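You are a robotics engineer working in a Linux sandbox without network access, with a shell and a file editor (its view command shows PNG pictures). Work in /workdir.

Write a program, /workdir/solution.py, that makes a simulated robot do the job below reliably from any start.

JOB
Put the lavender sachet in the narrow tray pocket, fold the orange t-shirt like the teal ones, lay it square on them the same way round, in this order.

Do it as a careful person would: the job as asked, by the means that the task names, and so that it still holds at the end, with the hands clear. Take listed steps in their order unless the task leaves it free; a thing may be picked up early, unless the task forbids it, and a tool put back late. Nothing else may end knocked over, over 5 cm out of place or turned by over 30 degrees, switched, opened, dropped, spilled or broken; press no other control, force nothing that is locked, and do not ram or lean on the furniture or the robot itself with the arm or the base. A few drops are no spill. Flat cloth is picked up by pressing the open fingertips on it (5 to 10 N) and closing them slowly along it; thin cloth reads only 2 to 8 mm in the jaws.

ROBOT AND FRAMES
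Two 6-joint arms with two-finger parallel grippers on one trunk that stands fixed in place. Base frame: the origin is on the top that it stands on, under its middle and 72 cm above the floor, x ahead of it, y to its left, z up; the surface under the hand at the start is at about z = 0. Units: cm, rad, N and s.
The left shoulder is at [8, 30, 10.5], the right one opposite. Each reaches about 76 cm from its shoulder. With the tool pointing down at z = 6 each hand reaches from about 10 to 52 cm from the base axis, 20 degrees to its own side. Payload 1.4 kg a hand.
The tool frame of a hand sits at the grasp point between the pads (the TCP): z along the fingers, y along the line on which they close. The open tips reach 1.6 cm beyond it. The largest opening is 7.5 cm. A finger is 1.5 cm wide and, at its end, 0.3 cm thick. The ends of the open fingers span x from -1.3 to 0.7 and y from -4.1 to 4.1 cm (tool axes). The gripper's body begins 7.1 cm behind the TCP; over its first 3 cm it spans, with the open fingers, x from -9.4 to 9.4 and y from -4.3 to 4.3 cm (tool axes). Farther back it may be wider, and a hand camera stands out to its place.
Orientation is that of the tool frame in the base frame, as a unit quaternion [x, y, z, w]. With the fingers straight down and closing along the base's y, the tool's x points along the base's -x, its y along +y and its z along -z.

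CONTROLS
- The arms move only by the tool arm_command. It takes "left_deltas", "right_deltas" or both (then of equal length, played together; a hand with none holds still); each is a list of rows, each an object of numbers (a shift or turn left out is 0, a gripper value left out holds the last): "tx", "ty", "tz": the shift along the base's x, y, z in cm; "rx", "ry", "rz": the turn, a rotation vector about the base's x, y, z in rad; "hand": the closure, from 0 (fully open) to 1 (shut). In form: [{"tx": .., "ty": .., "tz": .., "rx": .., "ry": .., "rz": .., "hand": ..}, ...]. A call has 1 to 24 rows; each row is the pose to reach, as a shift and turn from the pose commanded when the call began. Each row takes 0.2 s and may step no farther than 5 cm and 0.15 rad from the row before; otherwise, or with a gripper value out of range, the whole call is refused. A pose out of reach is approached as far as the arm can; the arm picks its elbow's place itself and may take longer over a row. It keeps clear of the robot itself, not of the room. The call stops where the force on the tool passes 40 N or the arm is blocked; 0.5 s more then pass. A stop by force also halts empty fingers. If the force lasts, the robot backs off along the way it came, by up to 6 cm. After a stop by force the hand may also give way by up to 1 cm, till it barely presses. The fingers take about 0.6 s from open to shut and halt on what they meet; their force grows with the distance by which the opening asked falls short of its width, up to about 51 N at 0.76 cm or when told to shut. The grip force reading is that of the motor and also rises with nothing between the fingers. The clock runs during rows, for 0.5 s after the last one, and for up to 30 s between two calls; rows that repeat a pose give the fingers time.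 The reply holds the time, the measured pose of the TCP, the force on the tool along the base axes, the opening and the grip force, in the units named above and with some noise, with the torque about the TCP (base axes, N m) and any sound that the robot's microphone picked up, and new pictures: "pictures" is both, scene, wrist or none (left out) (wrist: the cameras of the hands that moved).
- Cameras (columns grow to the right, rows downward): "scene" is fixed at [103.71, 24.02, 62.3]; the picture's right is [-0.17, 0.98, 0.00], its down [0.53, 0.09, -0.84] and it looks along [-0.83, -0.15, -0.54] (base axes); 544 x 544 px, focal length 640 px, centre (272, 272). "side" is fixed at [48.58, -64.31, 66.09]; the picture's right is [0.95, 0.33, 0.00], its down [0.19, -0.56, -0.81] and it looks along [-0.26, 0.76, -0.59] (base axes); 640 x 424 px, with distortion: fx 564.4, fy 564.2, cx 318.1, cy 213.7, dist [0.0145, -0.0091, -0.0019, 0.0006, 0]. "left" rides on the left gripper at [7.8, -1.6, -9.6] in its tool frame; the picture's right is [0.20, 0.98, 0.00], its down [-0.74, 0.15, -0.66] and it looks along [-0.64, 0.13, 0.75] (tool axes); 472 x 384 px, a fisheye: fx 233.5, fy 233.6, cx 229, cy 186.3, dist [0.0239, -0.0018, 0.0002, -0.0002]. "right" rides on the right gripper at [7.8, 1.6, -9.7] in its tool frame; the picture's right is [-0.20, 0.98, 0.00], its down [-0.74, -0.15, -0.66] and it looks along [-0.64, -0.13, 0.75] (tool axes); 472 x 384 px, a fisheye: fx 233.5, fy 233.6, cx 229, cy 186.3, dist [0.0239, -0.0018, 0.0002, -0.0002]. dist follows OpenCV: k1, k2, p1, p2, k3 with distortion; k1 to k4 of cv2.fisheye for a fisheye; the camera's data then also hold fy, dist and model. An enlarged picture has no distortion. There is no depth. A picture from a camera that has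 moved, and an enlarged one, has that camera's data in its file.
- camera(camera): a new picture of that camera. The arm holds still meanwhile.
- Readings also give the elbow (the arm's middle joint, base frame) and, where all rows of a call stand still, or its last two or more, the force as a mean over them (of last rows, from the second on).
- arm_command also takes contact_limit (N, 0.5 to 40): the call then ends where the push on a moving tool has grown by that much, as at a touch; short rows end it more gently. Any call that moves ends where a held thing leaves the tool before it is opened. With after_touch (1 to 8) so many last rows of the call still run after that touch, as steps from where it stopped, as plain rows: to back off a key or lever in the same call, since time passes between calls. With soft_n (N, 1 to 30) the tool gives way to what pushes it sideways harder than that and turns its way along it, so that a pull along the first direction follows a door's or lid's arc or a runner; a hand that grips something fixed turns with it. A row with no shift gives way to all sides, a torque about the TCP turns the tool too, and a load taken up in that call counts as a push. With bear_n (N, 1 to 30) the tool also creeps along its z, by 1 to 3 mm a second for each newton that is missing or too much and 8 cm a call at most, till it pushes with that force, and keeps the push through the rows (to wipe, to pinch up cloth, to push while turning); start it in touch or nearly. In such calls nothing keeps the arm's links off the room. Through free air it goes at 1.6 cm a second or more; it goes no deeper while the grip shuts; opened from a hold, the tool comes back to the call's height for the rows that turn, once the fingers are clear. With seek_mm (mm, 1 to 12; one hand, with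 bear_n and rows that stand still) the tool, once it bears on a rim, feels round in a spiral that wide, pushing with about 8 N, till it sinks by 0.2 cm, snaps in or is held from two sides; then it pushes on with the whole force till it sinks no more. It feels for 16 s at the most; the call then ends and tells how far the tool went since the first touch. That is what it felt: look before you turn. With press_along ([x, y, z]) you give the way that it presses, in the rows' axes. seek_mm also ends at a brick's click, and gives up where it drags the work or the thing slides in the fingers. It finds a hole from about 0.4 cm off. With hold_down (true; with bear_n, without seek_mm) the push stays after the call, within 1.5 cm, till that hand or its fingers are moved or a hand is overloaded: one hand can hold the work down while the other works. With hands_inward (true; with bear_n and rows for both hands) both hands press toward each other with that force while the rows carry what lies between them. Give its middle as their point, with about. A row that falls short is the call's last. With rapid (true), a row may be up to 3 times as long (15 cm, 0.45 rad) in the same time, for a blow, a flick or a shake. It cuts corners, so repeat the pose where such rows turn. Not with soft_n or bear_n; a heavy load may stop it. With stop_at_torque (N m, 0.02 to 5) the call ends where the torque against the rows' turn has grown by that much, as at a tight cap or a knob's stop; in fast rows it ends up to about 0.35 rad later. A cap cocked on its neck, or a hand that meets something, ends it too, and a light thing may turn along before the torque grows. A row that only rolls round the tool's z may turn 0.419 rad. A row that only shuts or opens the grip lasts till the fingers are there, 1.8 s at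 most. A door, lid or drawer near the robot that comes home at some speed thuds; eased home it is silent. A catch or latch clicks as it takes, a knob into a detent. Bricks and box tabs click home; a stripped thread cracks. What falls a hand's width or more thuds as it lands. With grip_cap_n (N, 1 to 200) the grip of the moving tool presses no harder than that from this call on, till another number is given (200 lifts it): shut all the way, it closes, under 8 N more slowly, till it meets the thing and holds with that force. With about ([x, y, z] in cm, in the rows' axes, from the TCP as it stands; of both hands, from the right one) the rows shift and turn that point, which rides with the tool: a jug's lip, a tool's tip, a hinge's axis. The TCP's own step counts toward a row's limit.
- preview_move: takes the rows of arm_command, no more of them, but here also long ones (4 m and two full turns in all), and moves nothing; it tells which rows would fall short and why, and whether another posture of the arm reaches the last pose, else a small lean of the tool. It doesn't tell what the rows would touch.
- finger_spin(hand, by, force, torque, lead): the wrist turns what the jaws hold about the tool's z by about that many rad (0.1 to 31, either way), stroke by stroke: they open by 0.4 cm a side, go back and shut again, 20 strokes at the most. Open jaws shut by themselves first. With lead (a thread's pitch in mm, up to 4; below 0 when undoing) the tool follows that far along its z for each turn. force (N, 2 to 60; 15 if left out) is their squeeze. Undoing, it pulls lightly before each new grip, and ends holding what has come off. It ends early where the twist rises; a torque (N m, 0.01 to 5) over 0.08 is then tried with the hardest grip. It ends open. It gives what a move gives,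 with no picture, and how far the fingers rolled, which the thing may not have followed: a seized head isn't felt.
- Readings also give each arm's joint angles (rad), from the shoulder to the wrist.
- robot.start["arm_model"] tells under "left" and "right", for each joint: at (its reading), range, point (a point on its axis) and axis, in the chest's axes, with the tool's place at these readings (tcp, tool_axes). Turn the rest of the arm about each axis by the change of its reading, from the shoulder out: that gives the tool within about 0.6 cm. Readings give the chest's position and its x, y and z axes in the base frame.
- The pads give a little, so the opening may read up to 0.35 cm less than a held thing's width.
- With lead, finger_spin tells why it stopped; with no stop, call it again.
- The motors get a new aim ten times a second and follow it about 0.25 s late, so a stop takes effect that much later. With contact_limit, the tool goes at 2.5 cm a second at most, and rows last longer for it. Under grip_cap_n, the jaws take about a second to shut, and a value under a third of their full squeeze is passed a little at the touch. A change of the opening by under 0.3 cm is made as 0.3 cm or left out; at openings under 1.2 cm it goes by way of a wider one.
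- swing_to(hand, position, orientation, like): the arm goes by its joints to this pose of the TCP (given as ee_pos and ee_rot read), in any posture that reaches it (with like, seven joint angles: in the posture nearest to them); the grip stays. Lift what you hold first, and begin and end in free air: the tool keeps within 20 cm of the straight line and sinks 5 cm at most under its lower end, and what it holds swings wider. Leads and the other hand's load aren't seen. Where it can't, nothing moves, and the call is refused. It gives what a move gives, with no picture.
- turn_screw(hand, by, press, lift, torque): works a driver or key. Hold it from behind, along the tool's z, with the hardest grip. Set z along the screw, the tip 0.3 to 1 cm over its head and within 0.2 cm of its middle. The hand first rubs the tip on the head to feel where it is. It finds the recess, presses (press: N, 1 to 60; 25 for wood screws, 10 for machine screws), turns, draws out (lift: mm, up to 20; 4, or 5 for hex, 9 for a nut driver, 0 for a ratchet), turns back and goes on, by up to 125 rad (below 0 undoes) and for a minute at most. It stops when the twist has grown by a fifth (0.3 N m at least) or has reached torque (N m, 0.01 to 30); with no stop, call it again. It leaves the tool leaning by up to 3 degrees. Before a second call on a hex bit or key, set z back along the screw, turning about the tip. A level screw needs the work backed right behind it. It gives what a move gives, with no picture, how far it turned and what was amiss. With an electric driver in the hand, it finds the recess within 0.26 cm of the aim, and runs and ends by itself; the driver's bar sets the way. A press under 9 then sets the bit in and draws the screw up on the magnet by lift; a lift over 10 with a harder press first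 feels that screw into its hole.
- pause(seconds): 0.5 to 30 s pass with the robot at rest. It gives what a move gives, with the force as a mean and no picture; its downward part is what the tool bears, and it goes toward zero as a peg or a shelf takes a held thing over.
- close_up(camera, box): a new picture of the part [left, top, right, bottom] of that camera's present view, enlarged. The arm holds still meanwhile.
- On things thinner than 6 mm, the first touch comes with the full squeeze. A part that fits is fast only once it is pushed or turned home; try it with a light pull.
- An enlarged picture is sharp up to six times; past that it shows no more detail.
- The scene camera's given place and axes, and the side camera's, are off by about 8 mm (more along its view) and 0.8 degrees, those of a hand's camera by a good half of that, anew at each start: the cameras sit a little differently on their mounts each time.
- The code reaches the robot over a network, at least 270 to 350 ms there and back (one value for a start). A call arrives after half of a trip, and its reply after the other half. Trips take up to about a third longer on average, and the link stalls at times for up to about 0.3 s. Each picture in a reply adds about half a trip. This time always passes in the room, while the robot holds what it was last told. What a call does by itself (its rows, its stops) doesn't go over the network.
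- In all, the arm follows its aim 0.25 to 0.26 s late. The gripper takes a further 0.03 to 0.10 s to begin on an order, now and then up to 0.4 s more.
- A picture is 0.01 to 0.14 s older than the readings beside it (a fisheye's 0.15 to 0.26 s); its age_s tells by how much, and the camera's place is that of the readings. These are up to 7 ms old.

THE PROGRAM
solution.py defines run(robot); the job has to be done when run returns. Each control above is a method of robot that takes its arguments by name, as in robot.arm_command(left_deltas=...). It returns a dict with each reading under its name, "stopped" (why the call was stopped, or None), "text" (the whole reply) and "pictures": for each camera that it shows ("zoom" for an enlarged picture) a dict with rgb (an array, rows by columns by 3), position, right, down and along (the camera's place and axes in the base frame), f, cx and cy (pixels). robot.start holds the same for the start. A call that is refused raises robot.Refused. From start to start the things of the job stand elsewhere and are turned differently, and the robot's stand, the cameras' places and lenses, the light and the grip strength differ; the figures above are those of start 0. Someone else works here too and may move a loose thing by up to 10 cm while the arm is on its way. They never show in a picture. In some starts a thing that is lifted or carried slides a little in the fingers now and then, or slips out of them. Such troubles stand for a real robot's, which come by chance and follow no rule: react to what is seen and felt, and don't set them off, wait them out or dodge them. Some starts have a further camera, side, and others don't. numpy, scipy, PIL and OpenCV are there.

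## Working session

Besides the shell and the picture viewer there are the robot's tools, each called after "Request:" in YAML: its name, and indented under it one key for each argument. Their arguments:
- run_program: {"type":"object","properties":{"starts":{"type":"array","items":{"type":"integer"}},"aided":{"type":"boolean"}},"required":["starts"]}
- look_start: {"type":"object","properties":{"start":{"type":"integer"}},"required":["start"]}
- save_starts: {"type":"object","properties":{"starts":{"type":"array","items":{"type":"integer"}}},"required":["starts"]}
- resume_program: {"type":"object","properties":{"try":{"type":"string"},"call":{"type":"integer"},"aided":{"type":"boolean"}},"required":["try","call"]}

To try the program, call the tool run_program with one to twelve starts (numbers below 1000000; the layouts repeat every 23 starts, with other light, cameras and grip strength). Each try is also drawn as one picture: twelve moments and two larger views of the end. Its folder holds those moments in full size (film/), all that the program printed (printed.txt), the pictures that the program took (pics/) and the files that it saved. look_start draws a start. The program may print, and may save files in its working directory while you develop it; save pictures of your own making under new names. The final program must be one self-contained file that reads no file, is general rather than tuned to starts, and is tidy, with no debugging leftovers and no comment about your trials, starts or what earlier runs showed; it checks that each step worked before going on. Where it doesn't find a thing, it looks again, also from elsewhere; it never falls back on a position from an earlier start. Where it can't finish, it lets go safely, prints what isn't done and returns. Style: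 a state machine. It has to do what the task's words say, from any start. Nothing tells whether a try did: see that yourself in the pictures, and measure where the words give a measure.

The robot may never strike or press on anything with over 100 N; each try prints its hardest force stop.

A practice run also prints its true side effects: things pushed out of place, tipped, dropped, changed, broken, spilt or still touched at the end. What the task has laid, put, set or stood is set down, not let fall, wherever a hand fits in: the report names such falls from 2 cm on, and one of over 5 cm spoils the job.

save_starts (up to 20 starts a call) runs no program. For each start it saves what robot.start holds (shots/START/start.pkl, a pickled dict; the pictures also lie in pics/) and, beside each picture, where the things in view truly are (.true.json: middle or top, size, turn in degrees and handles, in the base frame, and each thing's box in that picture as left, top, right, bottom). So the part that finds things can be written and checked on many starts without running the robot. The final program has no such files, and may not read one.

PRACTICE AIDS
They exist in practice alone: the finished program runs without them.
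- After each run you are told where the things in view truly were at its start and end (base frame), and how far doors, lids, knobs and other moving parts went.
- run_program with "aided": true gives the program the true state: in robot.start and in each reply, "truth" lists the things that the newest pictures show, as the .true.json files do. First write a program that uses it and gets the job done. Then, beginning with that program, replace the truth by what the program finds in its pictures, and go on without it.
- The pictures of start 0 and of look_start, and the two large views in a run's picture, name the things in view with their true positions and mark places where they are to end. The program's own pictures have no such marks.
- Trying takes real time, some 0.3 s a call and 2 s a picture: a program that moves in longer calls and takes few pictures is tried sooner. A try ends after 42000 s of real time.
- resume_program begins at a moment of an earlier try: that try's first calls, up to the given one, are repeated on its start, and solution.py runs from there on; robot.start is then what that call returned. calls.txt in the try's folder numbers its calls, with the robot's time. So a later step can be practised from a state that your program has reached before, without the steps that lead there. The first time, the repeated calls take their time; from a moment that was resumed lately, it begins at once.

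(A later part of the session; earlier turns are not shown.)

View /tmp/m0.png

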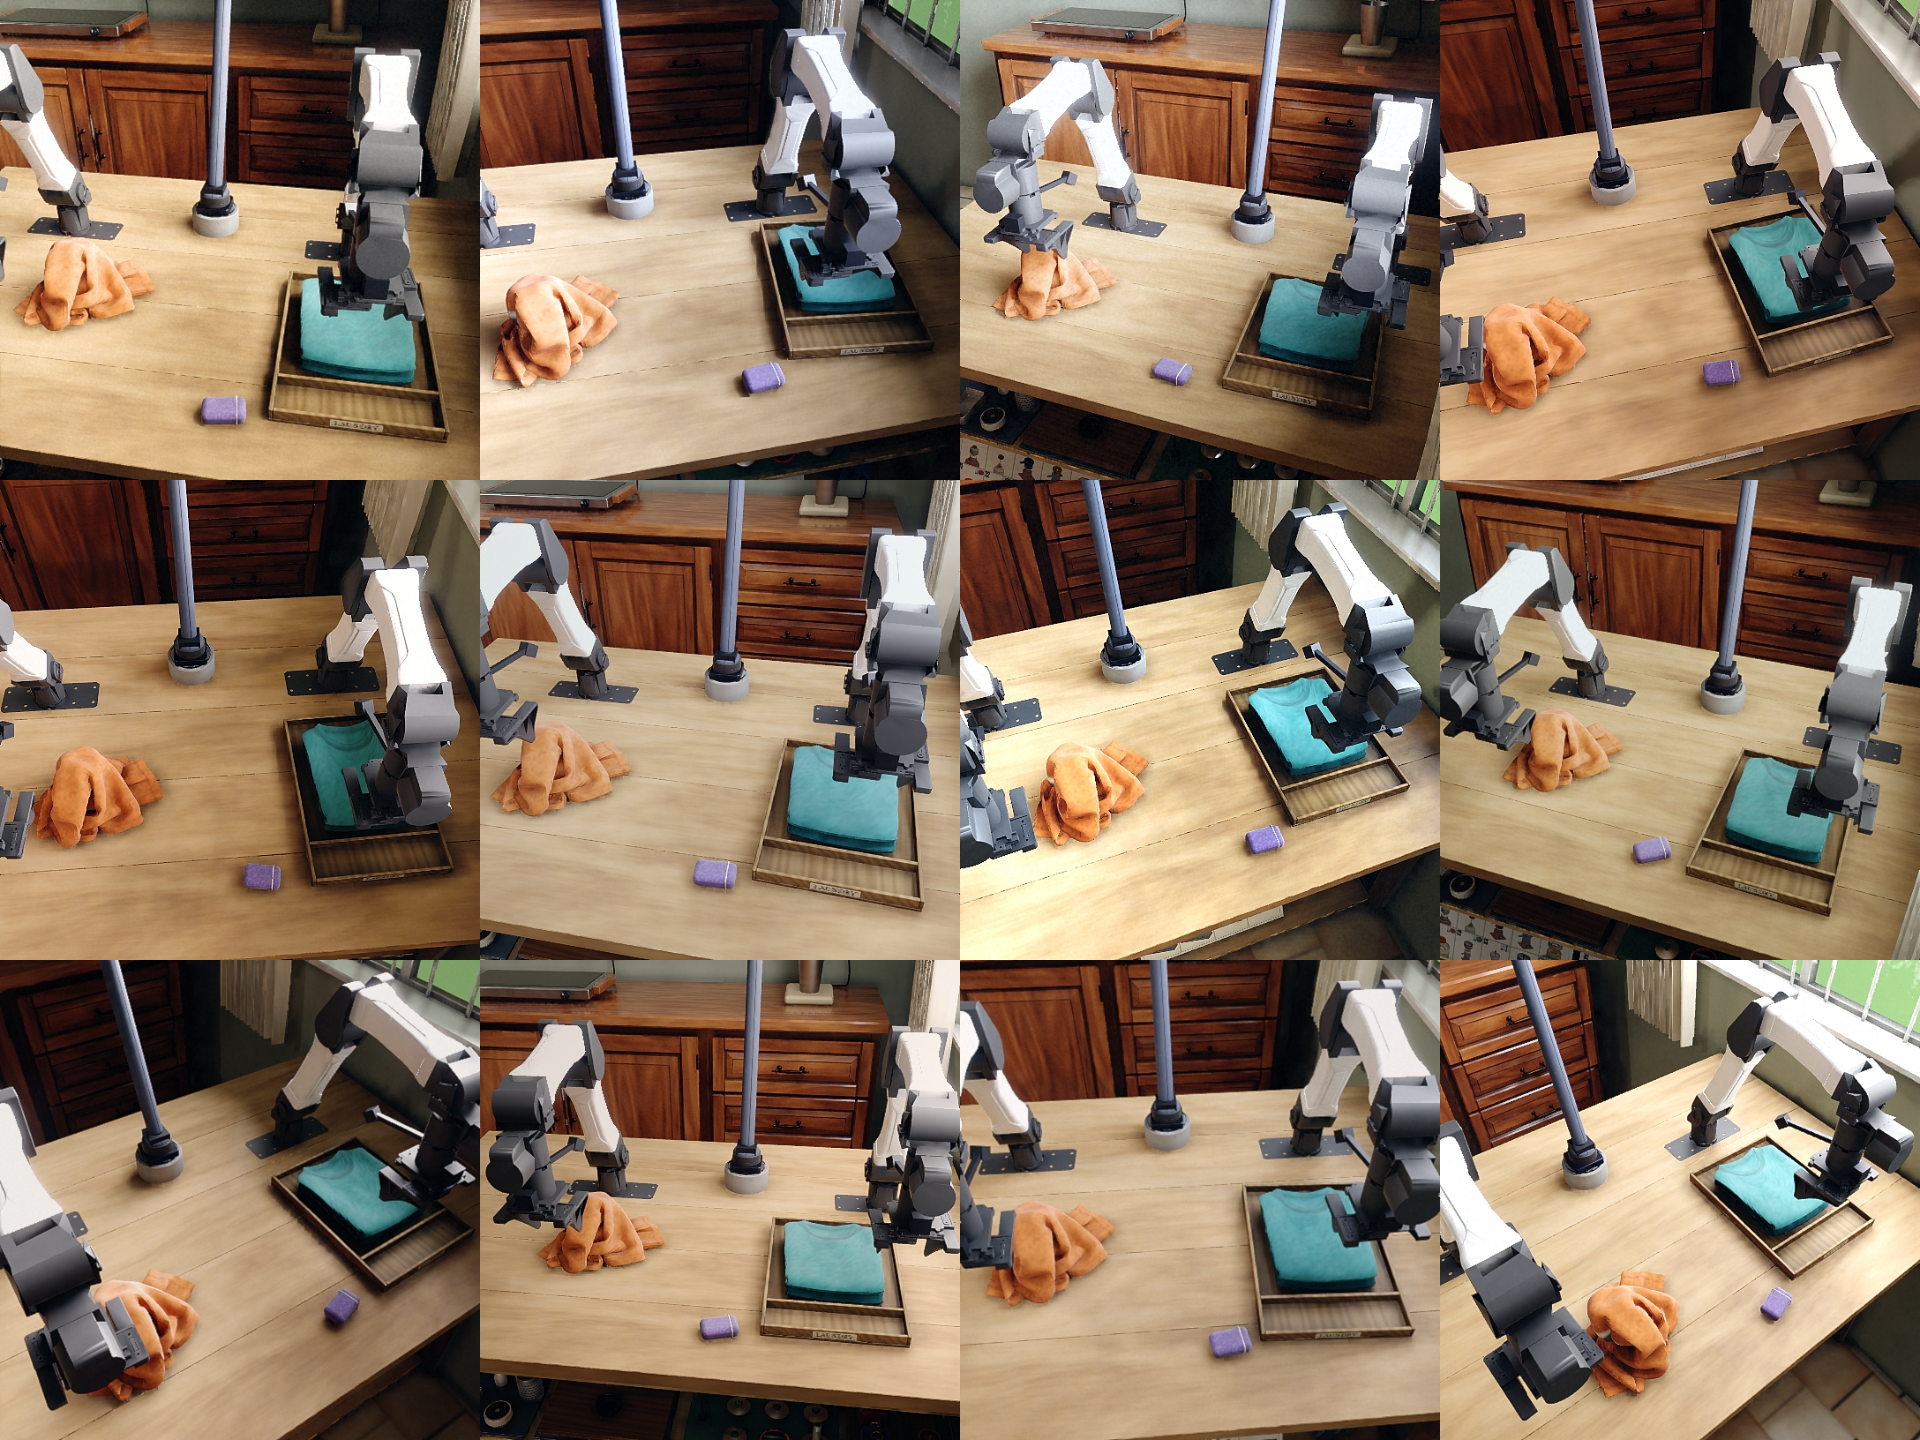

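View /tmp/m1.png

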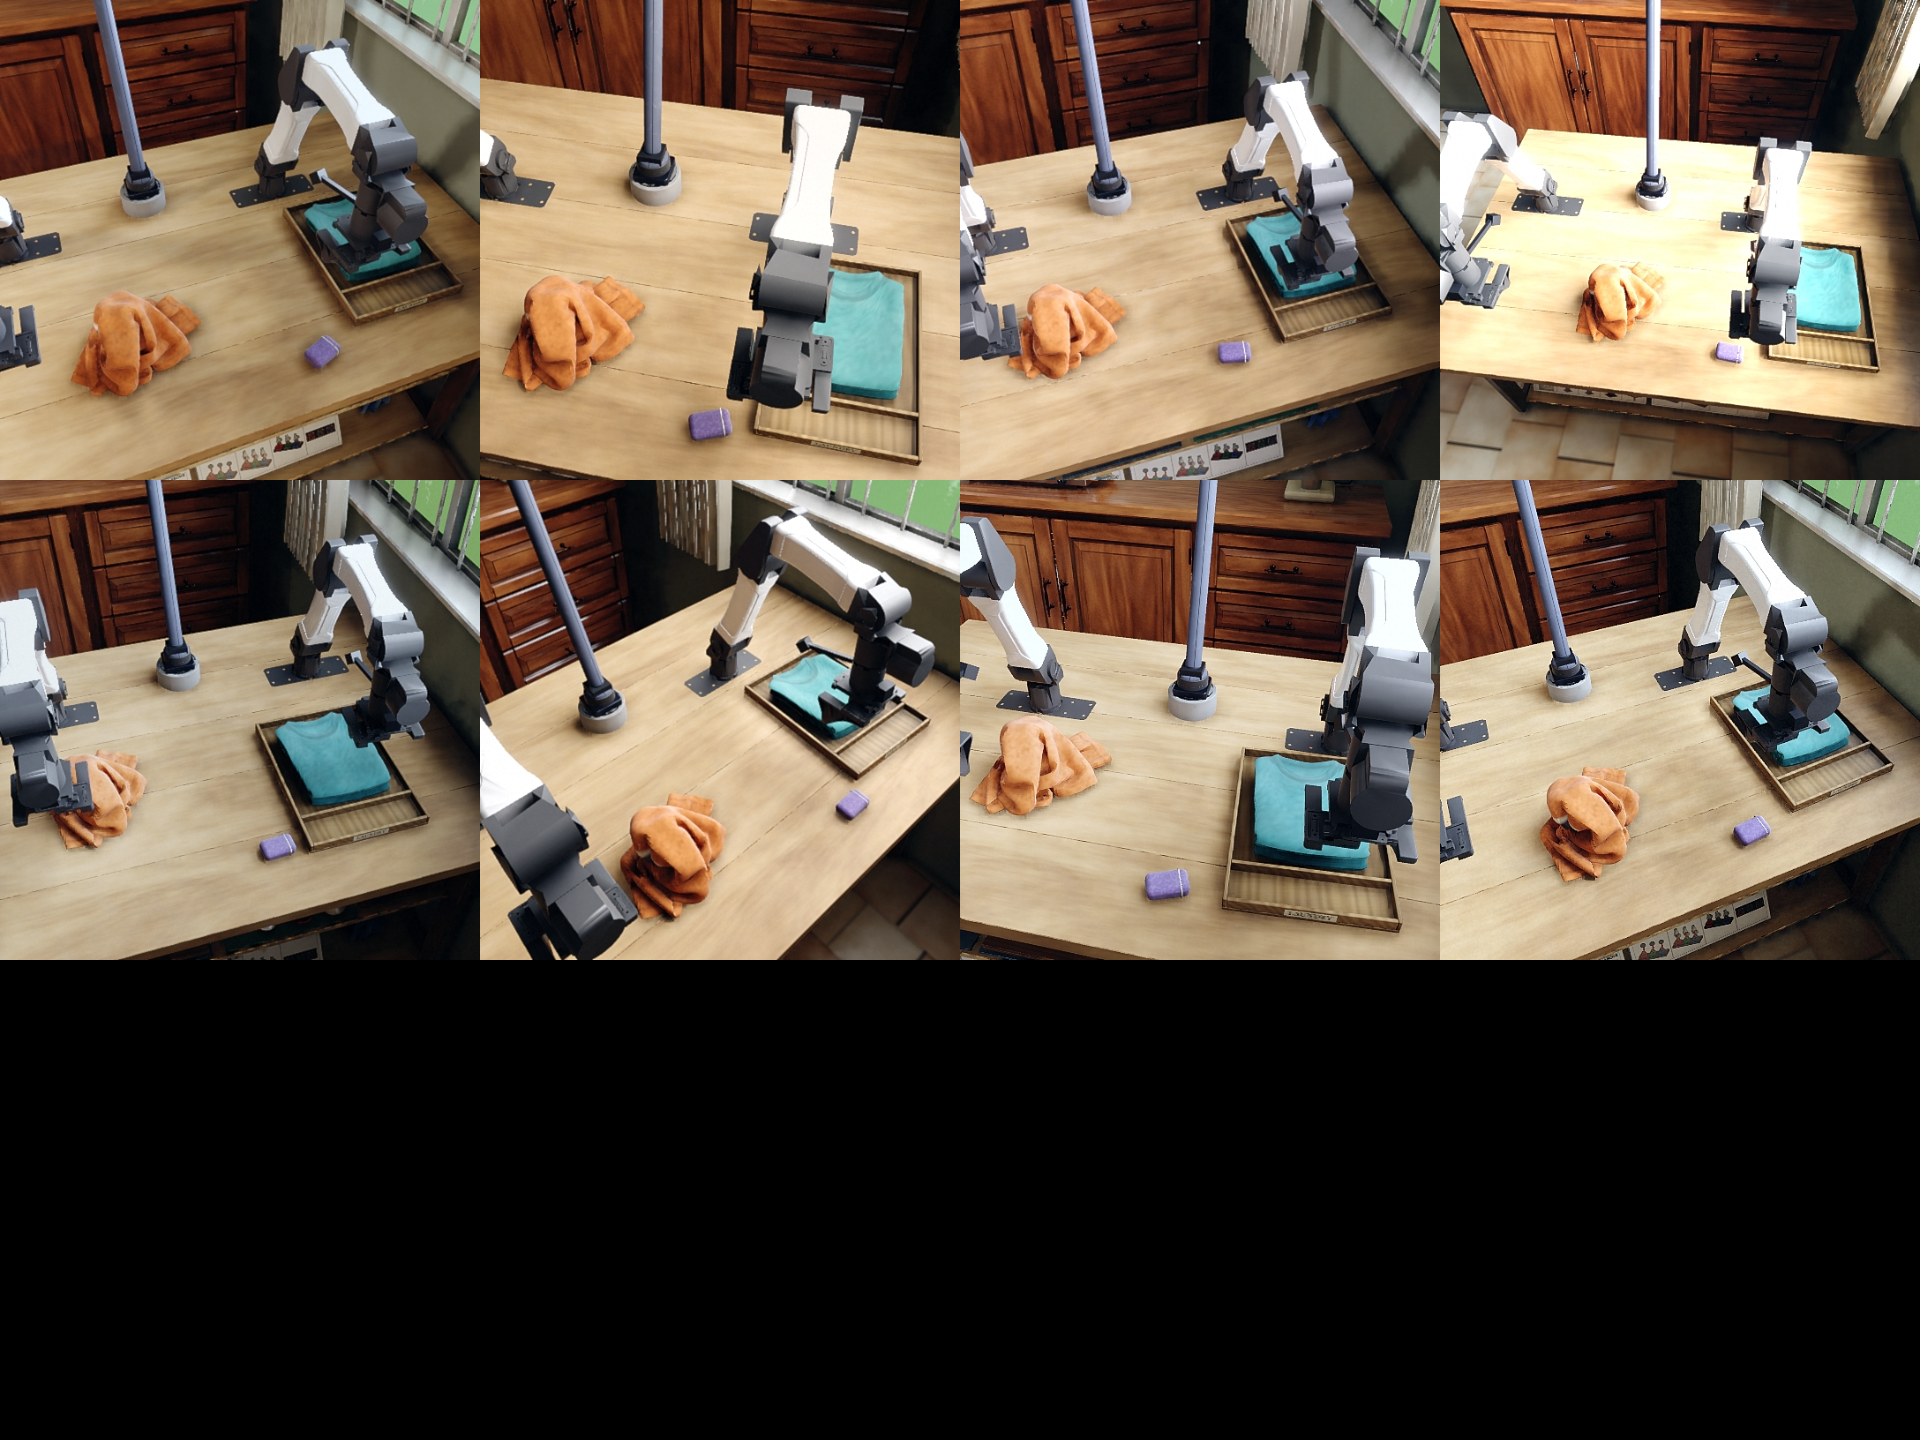

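```bash
cd /workdir; python3 -c "
import json,pickle
for i in list(range(25))+[46]:
    t=json.load(open(f'shots/{i}/pics/000_scene.true.json'))['things']
    d=pickle.load(open(f'shots/{i}/start.pkl','rb'))
    print('---',i, d['pictures']['scene']['position'], d['pictures']['scene']['f'], d['pictures'].get('side',{}).get('position'), d['left_ee_pos'], d['right_ee_pos'], d['arm_model']['left']['point'][0])
    for x in t:
        if 'orange' in x['name']: print('  O',x['centre'],x['top_z'],x['lies_open'],x.get('neck'))
        else: print('  ',x['name'][:9],x.get('centre',x.get('top')),x['size'],x['yaw'], end=';')
    print()
"
```

```text
--- 0 [103.71  24.02  62.3 ] 640.5 [ 48.58 -64.31  66.09] [39.34, 29.56, 12.34] [39.78, -29.5, 12.46] [6.0, 30.0, -4.09]
   lavender  [51.0, 12.0, 1.1] [6.2, 4.0, 2.2] 100.0;   narrow tr [47.3, 30.2, 0.6] [22.4, 5.8] 91.0;  O [28.8, -18.3, 3.2] 11.1 0.21 [20.7, -15.1, 0.5]
   folded te [30.9, 29.8, 3.7] [18.9, 22.9, 2.1] 91.0;   laundry t [34.1, 30.0, 1.2] [24.0, 33.6, 2.4] 91.0;   folded te [30.6, 30.1, 1.6] [18.9, 22.9, 2.1] 90.0;
--- 1 [9.991e+01 4.000e-02 7.211e+01] 622.7 [168.41  -8.04 103.92] [39.39, 29.55, 12.16] [39.63, -29.61, 12.42] [6.0, 30.0, -4.09]
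   lavender  [50.2, 17.1, 1.1] [6.2, 4.0, 2.2] 96.0;   narrow tr [44.6, 34.4, 0.6] [22.4, 5.8] 84.0;  O [34.2, -14.9, 3.2] 11.1 0.21 [25.6, -13.6, 0.5]
   laundry t [31.4, 35.8, 1.2] [24.0, 33.6, 2.4] 84.0;   folded te [28.3, 35.9, 3.7] [18.9, 22.9, 2.1] 84.0;   folded te [28.2, 36.8, 1.6] [18.9, 22.9, 2.1] 83.0;   bulb guar [35.7, -28.3, -32.5] [5.1, 5.1, 6.6] 90.0;
--- 2 [129.09  35.28  76.01] 747.3 [ 65.82 -97.12  75.98] [39.75, 29.52, 12.35] [39.3, -29.54, 12.58] [6.0, 30.0, -4.09]
   lavender  [51.3, 0.7, 1.1] [6.2, 4.0, 2.2] 85.0;   narrow tr [47.5, 21.4, 0.6] [22.4, 5.8] 92.0;  O [36.3, -31.3, 3.2] 11.1 0.2 [27.7, -30.1, 0.5]
   folded te [31.2, 20.6, 3.7] [18.9, 22.9, 2.1] 92.0;   laundry t [34.3, 20.9, 1.2] [24.0, 33.6, 2.4] 92.0;   folded te [30.7, 20.9, 1.6] [18.9, 22.9, 2.1] 91.0;
--- 3 [85.32 -2.62 84.59] 605.8 [133.92 -10.78 141.92] [39.71, 29.51, 11.81] [39.84, -29.54, 12.36] [6.0, 30.0, -4.09]
   lavender  [48.7, 11.8, 1.1] [6.2, 4.0, 2.2] 84.0;   narrow tr [46.7, 31.2, 0.6] [22.4, 5.8] 94.0;  O [37.5, -20.8, 3.2] 11.1 0.2 [29.2, -18.2, 0.5]
   folded te [30.4, 29.9, 3.7] [18.9, 22.9, 2.1] 94.0;   laundry t [33.5, 30.3, 1.2] [24.0, 33.6, 2.4] 94.0;   folded te [29.9, 30.0, 1.6] [18.9, 22.9, 2.1] 93.0;
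--- 4 [81.16  4.56 89.2 ] 623.3 [119.43  39.78 149.7 ] [39.59, 29.55, 12.12] [39.75, -29.5, 12.44] [6.0, 30.0, -4.09]
   lavender  [48.6, 10.5, 1.1] [6.2, 4.0, 2.2] 80.0;   narrow tr [46.8, 30.7, 0.6] [22.4, 5.8] 91.0;  O [31.5, -18.8, 3.2] 11.1 0.21 [24.9, -13.2, 0.5]
   folded te [30.5, 30.1, 3.7] [18.9, 22.9, 2.1] 92.0;   laundry t [33.6, 30.4, 1.2] [24.0, 33.6, 2.4] 91.0;   folded te [30.0, 30.4, 1.6] [18.9, 22.9, 2.1] 91.0;
--- 5 [104.22  18.6   63.14] 616.6 [ 15.8  -98.62 139.5 ] [39.66, 29.52, 12.13] [39.73, -29.54, 12.46] [6.0, 30.0, -4.09]
   lavender  [53.4, 8.0, 1.1] [6.2, 4.0, 2.2] 92.0;   narrow tr [49.7, 25.5, 0.6] [22.4, 5.8] 87.0;  O [36.6, -24.0, 3.2] 11.1 0.21 [28.3, -21.3, 0.5]
   folded te [33.4, 26.1, 3.7] [18.9, 22.9, 2.1] 88.0;   laundry t [36.5, 26.2, 1.2] [24.0, 33.6, 2.4] 87.0;   folded te [33.2, 26.7, 1.6] [18.9, 22.9, 2.1] 87.0;
--- 6 [ 86.95 -13.35  81.71] 587.1 [141.54  12.79 136.12] [39.38, 29.54, 12.17] [39.76, -29.56, 12.44] [6.0, 30.0, -4.09]
   lavender  [50.8, 12.0, 1.1] [6.2, 4.0, 2.2] 87.0;   narrow tr [46.4, 30.0, 0.6] [22.4, 5.8] 89.0;  O [30.8, -14.8, 3.2] 11.1 0.2 [23.0, -11.0, 0.5]
   folded te [30.0, 30.0, 3.7] [18.9, 22.9, 2.1] 90.0;   laundry t [33.1, 30.2, 1.2] [24.0, 33.6, 2.4] 89.0;   folded te [29.8, 30.5, 1.6] [18.9, 22.9, 2.1] 89.0;
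--- 7 [121.82  32.14  86.66] 747.3 [-47.08 -66.71  76.45] [39.54, 29.56, 11.41] [39.84, -29.56, 12.48] [6.0, 30.0, -4.09]
   lavender  [48.4, 1.8, 1.1] [6.2, 4.0, 2.2] 126.0;   narrow tr [47.5, 20.7, 0.6] [22.4, 5.8] 89.0;  O [31.1, -24.9, 3.2] 11.1 0.2 [22.4, -24.3, 0.5]
   folded te [31.2, 20.8, 3.7] [18.9, 22.9, 2.1] 89.0;   laundry t [34.3, 20.9, 1.2] [24.0, 33.6, 2.4] 89.0;   folded te [30.9, 21.3, 1.6] [18.9, 22.9, 2.1] 88.0;
--- 8 [ 81.87 -31.06  77.85] 593.2 [118.47  20.42 101.59] [39.68, 29.55, 12.1] [39.78, -29.57, 12.4] [6.0, 30.0, -4.09]
   lavender  [49.2, 10.2, 1.1] [6.2, 4.0, 2.2] 106.0;   narrow tr [46.7, 30.5, 0.6] [22.4, 5.8] 92.0;  O [35.1, -21.3, 3.2] 11.1 0.2 [27.1, -17.9, 0.5]
   folded te [30.3, 29.8, 3.7] [18.9, 22.9, 2.1] 92.0;   laundry t [33.4, 30.1, 1.2] [24.0, 33.6, 2.4] 92.0;   folded te [29.8, 30.1, 1.6] [18.9, 22.9, 2.1] 91.0;
--- 9 [133.17  12.36  74.61] 747.3 [ 11.61 -68.77  57.98] [39.62, 29.52, 12.11] [39.68, -29.55, 12.44] [6.0, 30.0, -4.09]
   lavender  [50.7, 0.3, 1.1] [6.2, 4.0, 2.2] 107.0;   narrow tr [47.2, 19.0, 0.6] [22.4, 5.8] 90.0;  O [28.9, -26.2, 3.2] 11.1 0.21 [21.4, -21.8, 0.5]
   folded te [30.9, 18.8, 3.7] [18.9, 22.9, 2.1] 90.0;   laundry t [34.0, 19.0, 1.2] [24.0, 33.6, 2.4] 90.0;   folded te [30.6, 19.2, 1.6] [18.9, 22.9, 2.1] 89.0;
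--- 10 [96.29 -1.68 75.54] 608.3 [146.2   39.47 125.98] [39.64, 29.56, 12.11] [39.76, -29.54, 12.46] [6.0, 30.0, -4.09]
   lavender  [53.1, 7.5, 1.1] [6.2, 4.0, 2.2] 98.0;   narrow tr [49.9, 24.5, 0.6] [22.4, 5.8] 87.0;  O [32.9, -22.5, 3.2] 11.1 0.21 [24.5, -20.5, 0.5]
   folded te [33.5, 25.1, 3.7] [18.9, 22.9, 2.1] 88.0;   laundry t [36.6, 25.2, 1.2] [24.0, 33.6, 2.4] 87.0;   folded te [33.3, 25.7, 1.6] [18.9, 22.9, 2.1] 87.0;
--- 11 [ 76.74 -31.55  81.57] 564.3 [107.14  13.15 112.71] [39.63, 29.49, 12.06] [39.76, -29.55, 12.43] [6.0, 30.0, -4.09]
   lavender  [51.2, 10.9, 1.1] [6.2, 4.0, 2.2] 106.0;   narrow tr [45.9, 29.4, 0.6] [22.4, 5.8] 89.0;  O [39.3, -13.7, 3.2] 11.1 0.2 [30.9, -11.8, 0.5]
   folded te [29.5, 29.5, 3.7] [18.9, 22.9, 2.1] 89.0;   laundry t [32.7, 29.7, 1.2] [24.0, 33.6, 2.4] 89.0;   folded te [29.3, 30.0, 1.6] [18.9, 22.9, 2.1] 88.0;
--- 12 [ 95.74 -10.62  79.45] 589.1 [116.02  51.93 102.85] [39.66, 29.54, 12.1] [39.64, -29.57, 12.46] [6.0, 30.0, -4.09]
   lavender  [52.0, 20.3, 1.1] [6.2, 4.0, 2.2] 111.0;   narrow tr [45.1, 40.8, 0.6] [22.4, 5.8] 90.0;  O [38.5, -10.6, 3.2] 11.1 0.2 [31.4, -5.5, 0.5]
   laundry t [31.9, 40.8, 1.2] [24.0, 33.6, 2.4] 90.0;   folded te [28.7, 40.6, 3.7] [18.9, 22.9, 2.1] 90.0;   folded te [28.5, 41.0, 1.6] [18.9, 22.9, 2.1] 89.0;
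--- 13 [80.22 29.07 89.26] 701.7 [130.33   4.69 147.66] [39.52, 29.55, 12.06] [39.69, -29.57, 12.4] [6.0, 30.0, -4.09]
   lavender  [45.9, 20.6, 1.1] [6.2, 4.0, 2.2] 111.0;   narrow tr [42.3, 39.0, 0.6] [22.4, 5.8] 90.0;  O [35.0, -5.0, 3.2] 11.1 0.2 [26.3, -4.4, 0.5]
   laundry t [29.0, 39.0, 1.2] [24.0, 33.6, 2.4] 90.0;   folded te [25.9, 38.8, 3.7] [18.9, 22.9, 2.1] 90.0;   folded te [25.6, 39.2, 1.6] [18.9, 22.9, 2.1] 89.0;
--- 14 [113.07 -13.9  107.78] 747.3 [83.65 39.32 82.67] [39.63, 29.61, 12.03] [39.63, -29.55, 12.4] [6.0, 30.0, -4.09]
   lavender  [48.5, 13.9, 1.1] [6.2, 4.0, 2.2] 78.0;   narrow tr [45.1, 35.9, 0.6] [22.4, 5.8] 91.0;  O [34.5, -16.4, 3.2] 11.1 0.21 [27.2, -11.8, 0.5]
   laundry t [31.9, 35.7, 1.2] [24.0, 33.6, 2.4] 91.0;   folded te [28.7, 35.4, 3.7] [18.9, 22.9, 2.1] 91.0;   folded te [28.4, 35.7, 1.6] [18.9, 22.9, 2.1] 90.0;
--- 15 [83.   17.76 92.46] 490.9 [  9.55 -40.28  92.54] [39.67, 29.48, 12.03] [39.69, -29.61, 12.43] [6.0, 30.0, -4.09]
   lavender  [45.1, 24.4, 1.1] [6.2, 4.0, 2.2] 85.0;   narrow tr [42.0, 44.9, 0.6] [22.4, 5.8] 89.0;  O [35.1, -3.1, 3.2] 11.1 0.21 [26.4, -2.5, 0.5]
   laundry t [28.8, 45.1, 1.2] [24.0, 33.6, 2.4] 89.0;   folded te [25.6, 44.9, 3.7] [18.9, 22.9, 2.1] 90.0;   folded te [25.4, 45.4, 1.6] [18.9, 22.9, 2.1] 89.0;
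--- 16 [119.16 -20.72 100.04] 747.3 [ 11.04 -81.66 100.04] [39.63, 29.6, 12.16] [39.71, -29.55, 12.41] [6.0, 30.0, -4.09]
   lavender  [53.4, 6.6, 1.1] [6.2, 4.0, 2.2] 94.0;   narrow tr [52.3, 24.0, 0.6] [22.4, 5.8] 90.0;  O [32.4, -23.5, 3.2] 11.1 0.21 [23.8, -24.1, 0.5]
   folded te [35.9, 23.8, 3.7] [18.9, 22.9, 2.1] 90.0;   folded te [35.6, 24.2, 1.6] [18.9, 22.9, 2.1] 89.0;   laundry t [39.0, 24.0, 1.2] [24.0, 33.6, 2.4] 90.0;
--- 17 [ 77.44 -34.38  81.54] 583.5 [113.76  45.51 105.92] [39.21, 29.57, 12.24] [39.73, -29.53, 12.47] [6.0, 30.0, -4.09]
   lavender  [51.4, 21.4, 1.1] [6.2, 4.0, 2.2] 90.0;   narrow tr [45.1, 39.2, 0.6] [22.4, 5.8] 87.0;  O [36.8, -9.8, 3.2] 11.1 0.21 [28.8, -6.5, 0.5]
   laundry t [31.9, 39.8, 1.2] [24.0, 33.6, 2.4] 87.0;   folded te [28.8, 39.7, 3.7] [18.9, 22.9, 2.1] 88.0;   folded te [28.5, 40.3, 1.6] [18.9, 22.9, 2.1] 87.0;
--- 18 [94.24 20.72 66.54] 627.4 [156.95 -16.17 108.37] [39.66, 29.54, 12.08] [39.71, -29.56, 12.42] [6.0, 30.0, -4.09]
   lavender  [45.3, 6.3, 1.1] [6.2, 4.0, 2.2] 111.0;   narrow tr [42.7, 26.2, 0.6] [22.4, 5.8] 94.0;  O [27.0, -21.6, 3.2] 11.1 0.21 [18.4, -20.3, 0.5]
   laundry t [29.5, 25.4, 1.2] [24.0, 33.6, 2.4] 94.0;   folded te [26.4, 25.0, 3.7] [18.9, 22.9, 2.1] 94.0;   folded te [25.9, 25.1, 1.6] [18.9, 22.9, 2.1] 93.0;
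--- 19 [ 95.53 -11.55  80.15] 568.9 [126.12  55.06 148.93] [39.53, 29.57, 11.82] [39.9, -29.56, 12.4] [6.0, 30.0, -4.09]
   lavender  [52.1, 20.6, 1.1] [6.2, 4.0, 2.2] 96.0;   narrow tr [47.1, 41.6, 0.6] [22.4, 5.8] 92.0;  O [38.6, -5.7, 3.2] 11.1 0.2 [29.9, -6.2, 0.5]
   folded te [30.7, 40.7, 3.7] [18.9, 22.9, 2.1] 93.0;   laundry t [33.8, 41.1, 1.2] [24.0, 33.6, 2.4] 92.0;   folded te [30.2, 40.9, 1.6] [18.9, 22.9, 2.1] 92.0;
--- 20 [96.95  3.16 79.89] 610.1 [148.    44.   130.57] [39.73, 29.54, 12.6] [39.55, -29.59, 12.5] [6.0, 30.0, -4.09]
   lavender  [50.1, 20.9, 1.1] [6.2, 4.0, 2.2] 99.0;   narrow tr [45.3, 39.5, 0.6] [22.4, 5.8] 87.0;  O [35.1, -10.7, 3.2] 11.1 0.21 [26.5, -9.5, 0.5]
   laundry t [32.1, 40.2, 1.2] [24.0, 33.6, 2.4] 87.0;   folded te [28.9, 40.2, 3.7] [18.9, 22.9, 2.1] 88.0;   folded te [28.7, 40.8, 1.6] [18.9, 22.9, 2.1] 87.0;
--- 21 [78.33 -7.17 85.22] 589.5 [ 15.42 -92.41 145.35] [39.7, 29.53, 12.11] [39.64, -29.53, 12.48] [6.0, 30.0, -4.09]
   lavender  [48.2, -0.9, 1.1] [6.2, 4.0, 2.2] 100.0;   narrow tr [47.3, 19.0, 0.6] [22.4, 5.8] 90.0;  O [29.0, -26.8, 3.2] 11.1 0.21 [20.3, -25.9, 0.5]
   folded te [30.9, 18.8, 3.7] [18.9, 22.9, 2.1] 90.0;   laundry t [34.0, 19.0, 1.2] [24.0, 33.6, 2.4] 90.0;   folded te [30.6, 19.2, 1.6] [18.9, 22.9, 2.1] 89.0;
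--- 22 [98.64  5.36 65.97] 585.1 [  7.55 -65.47  62.08] [39.68, 29.53, 12.1] [39.71, -29.51, 12.43] [6.0, 30.0, -4.09]
   lavender  [50.1, 0.7, 1.1] [6.2, 4.0, 2.2] 96.0;   narrow tr [45.2, 21.8, 0.6] [22.4, 5.8] 95.0;  O [37.5, -30.7, 3.2] 11.1 0.21 [29.1, -28.8, 0.5]
   laundry t [32.0, 20.7, 1.2] [24.0, 33.6, 2.4] 95.0;   folded te [28.9, 20.2, 3.7] [18.9, 22.9, 2.1] 95.0;   folded te [28.4, 20.2, 1.6] [18.9, 22.9, 2.1] 94.0;
--- 23 [82.72 10.35 88.33] 567.8 [123.38 -23.3  148.31] [39.35, 29.57, 12.36] [39.8, -29.51, 12.48] [6.0, 30.0, -4.09]
   lavender  [51.0, 12.0, 1.1] [6.2, 4.0, 2.2] 100.0;   narrow tr [47.3, 30.2, 0.6] [22.4, 5.8] 91.0;  O [28.8, -18.3, 3.2] 11.1 0.21 [20.7, -15.1, 0.5]
   folded te [30.9, 29.8, 3.7] [18.9, 22.9, 2.1] 91.0;   laundry t [34.1, 30.0, 1.2] [24.0, 33.6, 2.4] 91.0;   folded te [30.6, 30.1, 1.6] [18.9, 22.9, 2.1] 90.0;
--- 24 [ 83.76 -42.06  67.31] 591.7 [132.96  10.86  86.57] [39.39, 29.55, 12.17] [39.65, -29.61, 12.44] [6.0, 30.0, -4.09]
   lavender  [50.2, 17.1, 1.1] [6.2, 4.0, 2.2] 96.0;   narrow tr [44.6, 34.4, 0.6] [22.4, 5.8] 84.0;  O [34.2, -14.9, 3.2] 11.1 0.21 [25.6, -13.6, 0.5]
   laundry t [31.4, 35.8, 1.2] [24.0, 33.6, 2.4] 84.0;   folded te [28.3, 35.9, 3.7] [18.9, 22.9, 2.1] 84.0;   folded te [28.2, 36.8, 1.6] [18.9, 22.9, 2.1] 83.0;   bulb guar [35.7, -28.3, -32.5] [5.1, 5.1, 6.6] 90.0;
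--- 46 [ 65.71 -30.32  89.51] 545.9 [118.63  39.64 150.53] [39.33, 29.56, 12.35] [39.76, -29.51, 12.45] [6.0, 30.0, -4.09]
   lavender  [51.0, 12.0, 1.1] [6.2, 4.0, 2.2] 100.0;   narrow tr [47.3, 30.2, 0.6] [22.4, 5.8] 91.0;  O [28.8, -18.3, 3.2] 11.1 0.21 [20.7, -15.1, 0.5]
   folded te [30.9, 29.8, 3.7] [18.9, 22.9, 2.1] 91.0;   laundry t [34.1, 30.0, 1.2] [24.0, 33.6, 2.4] 91.0;   folded te [30.6, 30.1, 1.6] [18.9, 22.9, 2.1] 90.0;
```

```bash
cd /workdir; cat > solution.py <<'EOF'
import numpy as np, time, os, json
def run(robot):
    print(os.getcwd(), os.listdir('.'))
    print(robot.start.get('truth'))
    print([m for m in dir(robot) if not m.startswith('_')])
    t=time.time()
    rows=[dict(tz=4.0*(i+1), tx=-1.5*(i+1)) for i in range(5)]
    r=robot.arm_command(left_deltas=rows,right_deltas=[dict(tz=4.0*(i+1), tx=-1.0*(i+1), ty=2.0*(i+1)) for i in range(5)],pictures='both')
    print(time.time()-t, r['text']); print(r.get('truth'))
    for cam,box in (('scene',[0,230,200,430]),('scene',[300,290,520,510]),('side',[220,280,380,424]),('left',[100,0,372,200]),('right',[100,0,372,200])):
        t=time.time()
        r=robot.close_up(camera=cam,box=box)
        p=r['pictures']['zoom']
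        print(time.time()-t, r['text'], {k:(v if k!='rgb' else v.shape) for k,v in p.items()})
    r=robot.preview_move(left_deltas=[dict(tz=20),dict(tz=30),dict(tz=40)])
    print(r)
EOF
```

```text
(no output)
```

Request:
run_program:
  starts: [0]
  aided: true

```text
start 0: the program ran to its end; ended at 5 s after 7 calls; force stops 0; side effects: none; picture: runs/003_start0/film.png
truly, at the start (base frame, cm): lavender sachet middle [51.0, 12.0, 1.1], turned 100.0 degrees; narrow tray pocket top [47.3, 30.2, 0.6], turned 91.0 degrees; orange t-shirt middle [28.8, -18.3, 3.2], its own corners (two of the hem, then the upper outer ends) [[36.7, -18.8, 0.1], [29.4, -18.7, 0.1], [25.1, -7.9, 0.1], [33.3, -26.6, 0.1]], the middle of its top edge [20.7, -15.1, 0.5], 21% lying open; folded teal t-shirt middle [30.9, 29.8, 3.7], turned 91.0 degrees; laundry tray middle [34.1, 30.0, 1.2], turned 91.0 degrees; folded teal t-shirt middle [30.6, 30.1, 1.6], turned 90.0 degrees
truly, at the end (base frame, cm): lavender sachet middle [51.0, 12.0, 1.1], turned 100.0 degrees; narrow tray pocket top [47.3, 30.2, 0.6], turned 91.0 degrees; orange t-shirt middle [28.8, -18.3, 3.2], its own corners (two of the hem, then the upper outer ends) [[36.7, -18.8, 0.1], [29.4, -18.7, 0.1], [25.1, -7.9, 0.1], [33.3, -26.6, 0.1]], the middle of its top edge [20.7, -15.1, 0.5], 21% lying open; folded teal t-shirt middle [30.9, 29.8, 3.7], turned 91.0 degrees; laundry tray middle [34.1, 30.0, 1.2], turned 91.0 degrees; folded teal t-shirt middle [30.6, 30.1, 1.6], turned 90.0 degrees
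ray([-0.1749,  0.9846,  0.    ]), 'down': array([ 0.5301,  0.0942, -0.8427]), 'along': array([-0.8297, -0.1474, -0.5384]), 'f': 1583.9, 'cx': -69.2, 'cy': -44.5, 'age_s': 0.028, 'rgb': (544, 544, 3)}
2.2527902126312256 2.93 times; it has an f, cx and cy of its own {'position': array([ 48.58, -64.31,  66.09]), 'right': array([0.9456, 0.3253, 0.    ]), 'down': array([ 0.1916, -0.5571, -0.808 ]), 'along': array([-0.2628,  0.7641, -0.5891]), 'f': 1655.0, 'cx': 372.9, 'cy': -194.7, 'age_s': 0.039, 'rgb': (422, 640, 3)}
2.6617162227630615 1.18 times; it has an f, cx and cy of its own {'position': array([30.8 , 27.98, 24.85]), 'right': array([-0.205 ,  0.9788, -0.    ]), 'down': array([0.7625, 0.1598, 0.627 ]), 'along': array([ 0.6137,  0.1286, -0.779 ]), 'f': 275.2, 'cx': 219.5, 'cy': 390.9, 'age_s': 0.199, 'rgb': (472, 472, 3)}
2.4819586277008057 1.18 times; it has an f, cx and cy of its own {'position': array([ 31.55, -26.63,  24.59]), 'right': array([0.2018, 0.9795, 0.0018]), 'down': array([ 0.755 , -0.1568,  0.6367]), 'along': array([ 0.6239, -0.1272, -0.771 ]), 'f': 275.2, 'cx': 219.5, 'cy': 390.9, 'age_s': 0.246, 'rgb': (472, 472, 3)}
{'stopped': None, 'text': 'left hand would fall short: row 1, 2, 3 (row 1: joint 4 at its end (1 is at the shoulder); short by 20.0 cm and 0.0 rad; no clear posture reaches the last pose from here)', 'left hand would fall short': 'row 1, 2, 3 (row 1: joint 4 at its end (1 is at the shoulder); short by 20.0 cm and 0.0 rad; no clear posture reaches the last pose from here)', 'truth': [{'name': 'lavender sachet', 'centre': [51.0, 12.0, 1.1], 'size': [6.2, 4.0, 2.2], 'yaw': 100.0, 'tilt': 0, 'foot_top_z': [0.0, 2.2]}, {'name': 'narrow tray pocket', 'top': [47.3, 30.2, 0.6], 'size': [22.4, 5.8], 'yaw': 91.0}, {'name': 'orange t-shirt', 'centre':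 [28.8, -18.3, 3.2], 'corners': [[19.5, -12.7, 0.2], [34.7, -29.0, 0.3], [38.2, -24.5, 0.4], [25.4, -6.0, 0.8]], 'top_z': 11.1, 'own_corners': [[36.7, -18.8, 0.1], [29.4, -18.7, 0.1], [25.1, -7.9, 0.1], [33.3, -26.6, 0.1]], 'lies_open': 0.21, 'neck': [20.7, -15.1, 0.5]}, {'name': 'folded teal t-shirt', 'centre': [30.9, 29.8, 3.7], 'size': [18.9, 22.9, 2.1], 'yaw': 91.0, 'tilt': 0, 'foot_top_z': [2.7, 4.8]}, {'name': 'laundry tray', 'centre': [34.1, 30.0, 1.2], 'size': [24.0, 33.6, 2.4], 'yaw': 91.0, 'tilt': 0, 'foot_top_z': [0.0, 2.4]}, {'name': 'folded teal t-shirt', 'centre': [30.6, 30.1, 1.6], 'size': [18.9, 22.9, 2.1], 'yaw': 90.0, 'tilt': 0, 'foot_top_z': [0.4, 2.8]}], 'pictures': {}}
```

```bash
cd /workdir; ls -R runs/003_start0 | head -50; cat runs/003_start0/calls.txt; head -c 4000 runs/003_start0/printed.txt
```

```text
runs/003_start0:
calls.txt
film
film.png
pics
printed.txt
solution.py

runs/003_start0/film:
00_0s.png
01_0s.png
02_0s.png
03_1s.png
04_1s.png
05_1s.png
06_1s.png
07_1s.png
08_1s.png
09_5s.png
10_5s.png
11_5s.png

runs/003_start0/pics:
000_left.json
000_left.png
000_right.json
000_right.png
000_scene.json
000_scene.png
000_side.json
000_side.png
001_left.json
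001_left.png
001_right.json
001_right.png
001_scene.json
001_scene.png
002_zoom.json
002_zoom.png
003_zoom.json
003_zoom.png
004_zoom.json
004_zoom.png
005_zoom.json
005_zoom.png
006_zoom.json
006_zoom.png
1 0.9 s arm_command
2 1.9 s close_up
3 2.5 s close_up
4 3.0 s close_up
5 3.6 s close_up
6 4.2 s close_up
7 4.7 s preview_move
/workdir/runs/003_start0 ['.link', 'solution.py', 'printed.txt', 'pics']
[{'name': 'lavender sachet', 'centre': [51.0, 12.0, 1.1], 'size': [6.2, 4.0, 2.2], 'yaw': 100.0, 'tilt': 0, 'foot_top_z': [0.0, 2.2]}, {'name': 'narrow tray pocket', 'top': [47.3, 30.2, 0.6], 'size': [22.4, 5.8], 'yaw': 91.0}, {'name': 'orange t-shirt', 'centre': [28.8, -18.3, 3.2], 'corners': [[19.5, -12.7, 0.2], [34.7, -29.0, 0.3], [38.2, -24.5, 0.4], [25.4, -6.0, 0.8]], 'top_z': 11.1, 'own_corners': [[36.7, -18.8, 0.1], [29.4, -18.7, 0.1], [25.1, -7.9, 0.1], [33.3, -26.6, 0.1]], 'lies_open': 0.21, 'neck': [20.7, -15.1, 0.5]}, {'name': 'folded teal t-shirt', 'centre': [30.9, 29.8, 3.7], 'size': [18.9, 22.9, 2.1], 'yaw': 91.0, 'tilt': 0, 'foot_top_z': [2.7, 4.8]}, {'name': 'laundry tray', 'centre': [34.1, 30.0, 1.2], 'size': [24.0, 33.6, 2.4], 'yaw': 91.0, 'tilt': 0, 'foot_top_z': [0.0, 2.4]}, {'name': 'folded teal t-shirt', 'centre': [30.6, 30.1, 1.6], 'size': [18.9, 22.9, 2.1], 'yaw': 90.0, 'tilt': 0, 'foot_top_z': [0.4, 2.8]}]
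['Refused', 'start']
5.194375276565552 time_s: 0.9
left_ee_pos: [38.23, 29.62, 14.86]
left_ee_rot: [-0.001, 1.0, -0.003, -0.018]
left_force: [-2.3, -1.0, -3.3]
left_ft_torque: [-0.02, -0.09, 0.0]
left_grip_width: 7.5
left_gripper_force: 0.1
left_joint angles: [0.007, 0.414, 0.0, 1.236, 1.529, 1.564, 0.009]
left_elbow: [18.59, 29.9, 34.68]
left hand out of reach, approached as far as the arm can: row 1 (row 1: joint 4 at its end (1 is at the shoulder); short by 0.7 cm and 0.0 rad)
right_ee_pos: [39.14, -28.17, 14.85]
right_ee_rot: [0.0, 1.0, 0.004, -0.013]
right_force: [-3.1, -0.5, -3.3]
right_ft_torque: [0.0, -0.06, 0.07]
right_grip_width: 7.5
right_gripper_force: 0.0
right_joint angles: [0.045, 0.443, 0.0, 1.192, 1.531, 1.562, 0.045]
right_elbow: [19.31, -29.4, 34.3]
right hand out of reach, approached as far as the arm can: row 1 (row 1: joint 4 at its end (1 is at the shoulder); short by 1.3 cm and 0.0 rad)
left joints allow a turn about the tool's z of: [2.094, -2.094]
right joints allow a turn about the tool's z of: [2.094, -2.094]
chest position: [-0.0, 0.01, 10.5]
chest axes: [[1.0, 0.0, 0.0], [0.0, 1.0, 0.0], [0.0, 0.0, 1.0]]
[{'name': 'lavender sachet', 'centre': [51.0, 12.0, 1.1], 'size': [6.2, 4.0, 2.2], 'yaw': 100.0, 'tilt': 0, 'foot_top_z': [0.0, 2.2]}, {'name': 'narrow tray pocket', 'top': [47.3, 30.2, 0.6], 'size': [22.4, 5.8], 'yaw': 91.0}, {'name': 'orange t-shirt', 'centre': [28.8, -18.3, 3.2], 'corners': [[19.5, -12.7, 0.2], [34.7, -29.0, 0.3], [38.2, -24.5, 0.4], [25.4, -6.0, 0.8]], 'top_z': 11.1, 'own_corners': [[36.7, -18.8, 0.1], [29.4, -18.7, 0.1], [25.1, -7.9, 0.1], [33.3, -26.6, 0.1]], 'lies_open': 0.21, 'neck': [20.7, -15.1, 0.5]}, {'name': 'folded teal t-shirt', 'centre': [30.9, 29.8, 3.7], 'size': [18.9, 22.9, 2.1], 'yaw': 91.0, 'tilt': 0, 'foot_top_z':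 [2.7, 4.8]}, {'name': 'laundry tray', 'centre': [34.1, 30.0, 1.2], 'size': [24.0, 33.6, 2.4], 'yaw': 91.0, 'tilt': 0, 'foot_top_z': [0.0, 2.4]}, {'name': 'folded teal t-shirt', 'centre': [30.6, 30.1, 1.6], 'size': [18.9, 22.9, 2.1], 'yaw': 90.0, 'tilt': 0, 'foot_top_z': [0.4, 2.8]}]
3.005537986755371 2.72 times; it has an f, cx and cy of its own {'position': array([103.71,  24.02,  62.3 ]), 'right': array([-0.1749,  0.9846,  0.    ]), 'down': array([ 0.5301,  0.0942, -0.8427]), 'along': array([-0.8297, -0.1474, -0.5384]), 'f': 1742.3, 'cx': 739.8, 'cy': 114.2, 'age_s': 0.039, 'rgb': (544, 544, 3)}
2.159428358078003 2.47 times; it has an f, cx and cy of its own {'position': array([103.71,  24.02,  62.3 ]), 'right': array([-0.1749,  0.9846,  0.    ]), 'down': array([ 0.5301,  0.0942, -0.8427]), 'along': array([-0.8297, -0.1474, -0.5384]), 'f': 1583.9, 'cx': -69.2, 'cy': -44.5, 'age_s': 0.028, 'rgb': (544, 544, 3)}
2.2527902126312256 2.93 times; it has an f, cx and cy of its own {'position': array([ 48.58, -64.31,  66.09]), 'right': array([0.9456, 0.3253, 0.    ]), 'down': array([ 0.1916, -0.5571, -0.808 ]), 'along': array([-0.2628,  0.7641, -0.5891]), '
```

```bash
cd /workdir; cat > mont.py <<'EOF'
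#!/usr/bin/env python3
"""mont.py out cols size files... : montage"""
import sys,cv2,numpy as np,os
def mont(files,cols,size,out,labels=None):
    ims=[]
    for k,f in enumerate(files):
        im=cv2.imread(f) if isinstance(f,str) else f
        s=size/max(im.shape[:2]); im=cv2.resize(im,None,fx=s,fy=s,interpolation=cv2.INTER_AREA if s<1 else cv2.INTER_CUBIC)
        lab=labels[k] if labels else (os.path.basename(f)[:-4] if isinstance(f,str) else '')
        cv2.putText(im,lab,(3,14),0,0.5,(0,0,0),3);cv2.putText(im,lab,(3,14),0,0.5,(255,255,255),1)
        ims.append(im)
    h=max(i.shape[0] for i in ims); w=max(i.shape[1] for i in ims)
    rows=(len(ims)+cols-1)//cols
    M=np.zeros((rows*h,cols*w,3),np.uint8)
    for k,i in enumerate(ims):
        r,c=divmod(k,cols); M[r*h:r*h+i.shape[0],c*w:c*w+i.shape[1]]=i
    cv2.imwrite(out,M)
if __name__=='__main__':
    mont(sys.argv[4:],int(sys.argv[2]),int(sys.argv[3]),sys.argv[1])
EOF
python3 mont.py /tmp/m.png 3 544 runs/003_start0/pics/00[2-6]_zoom.png
```

```text
(no output)
```

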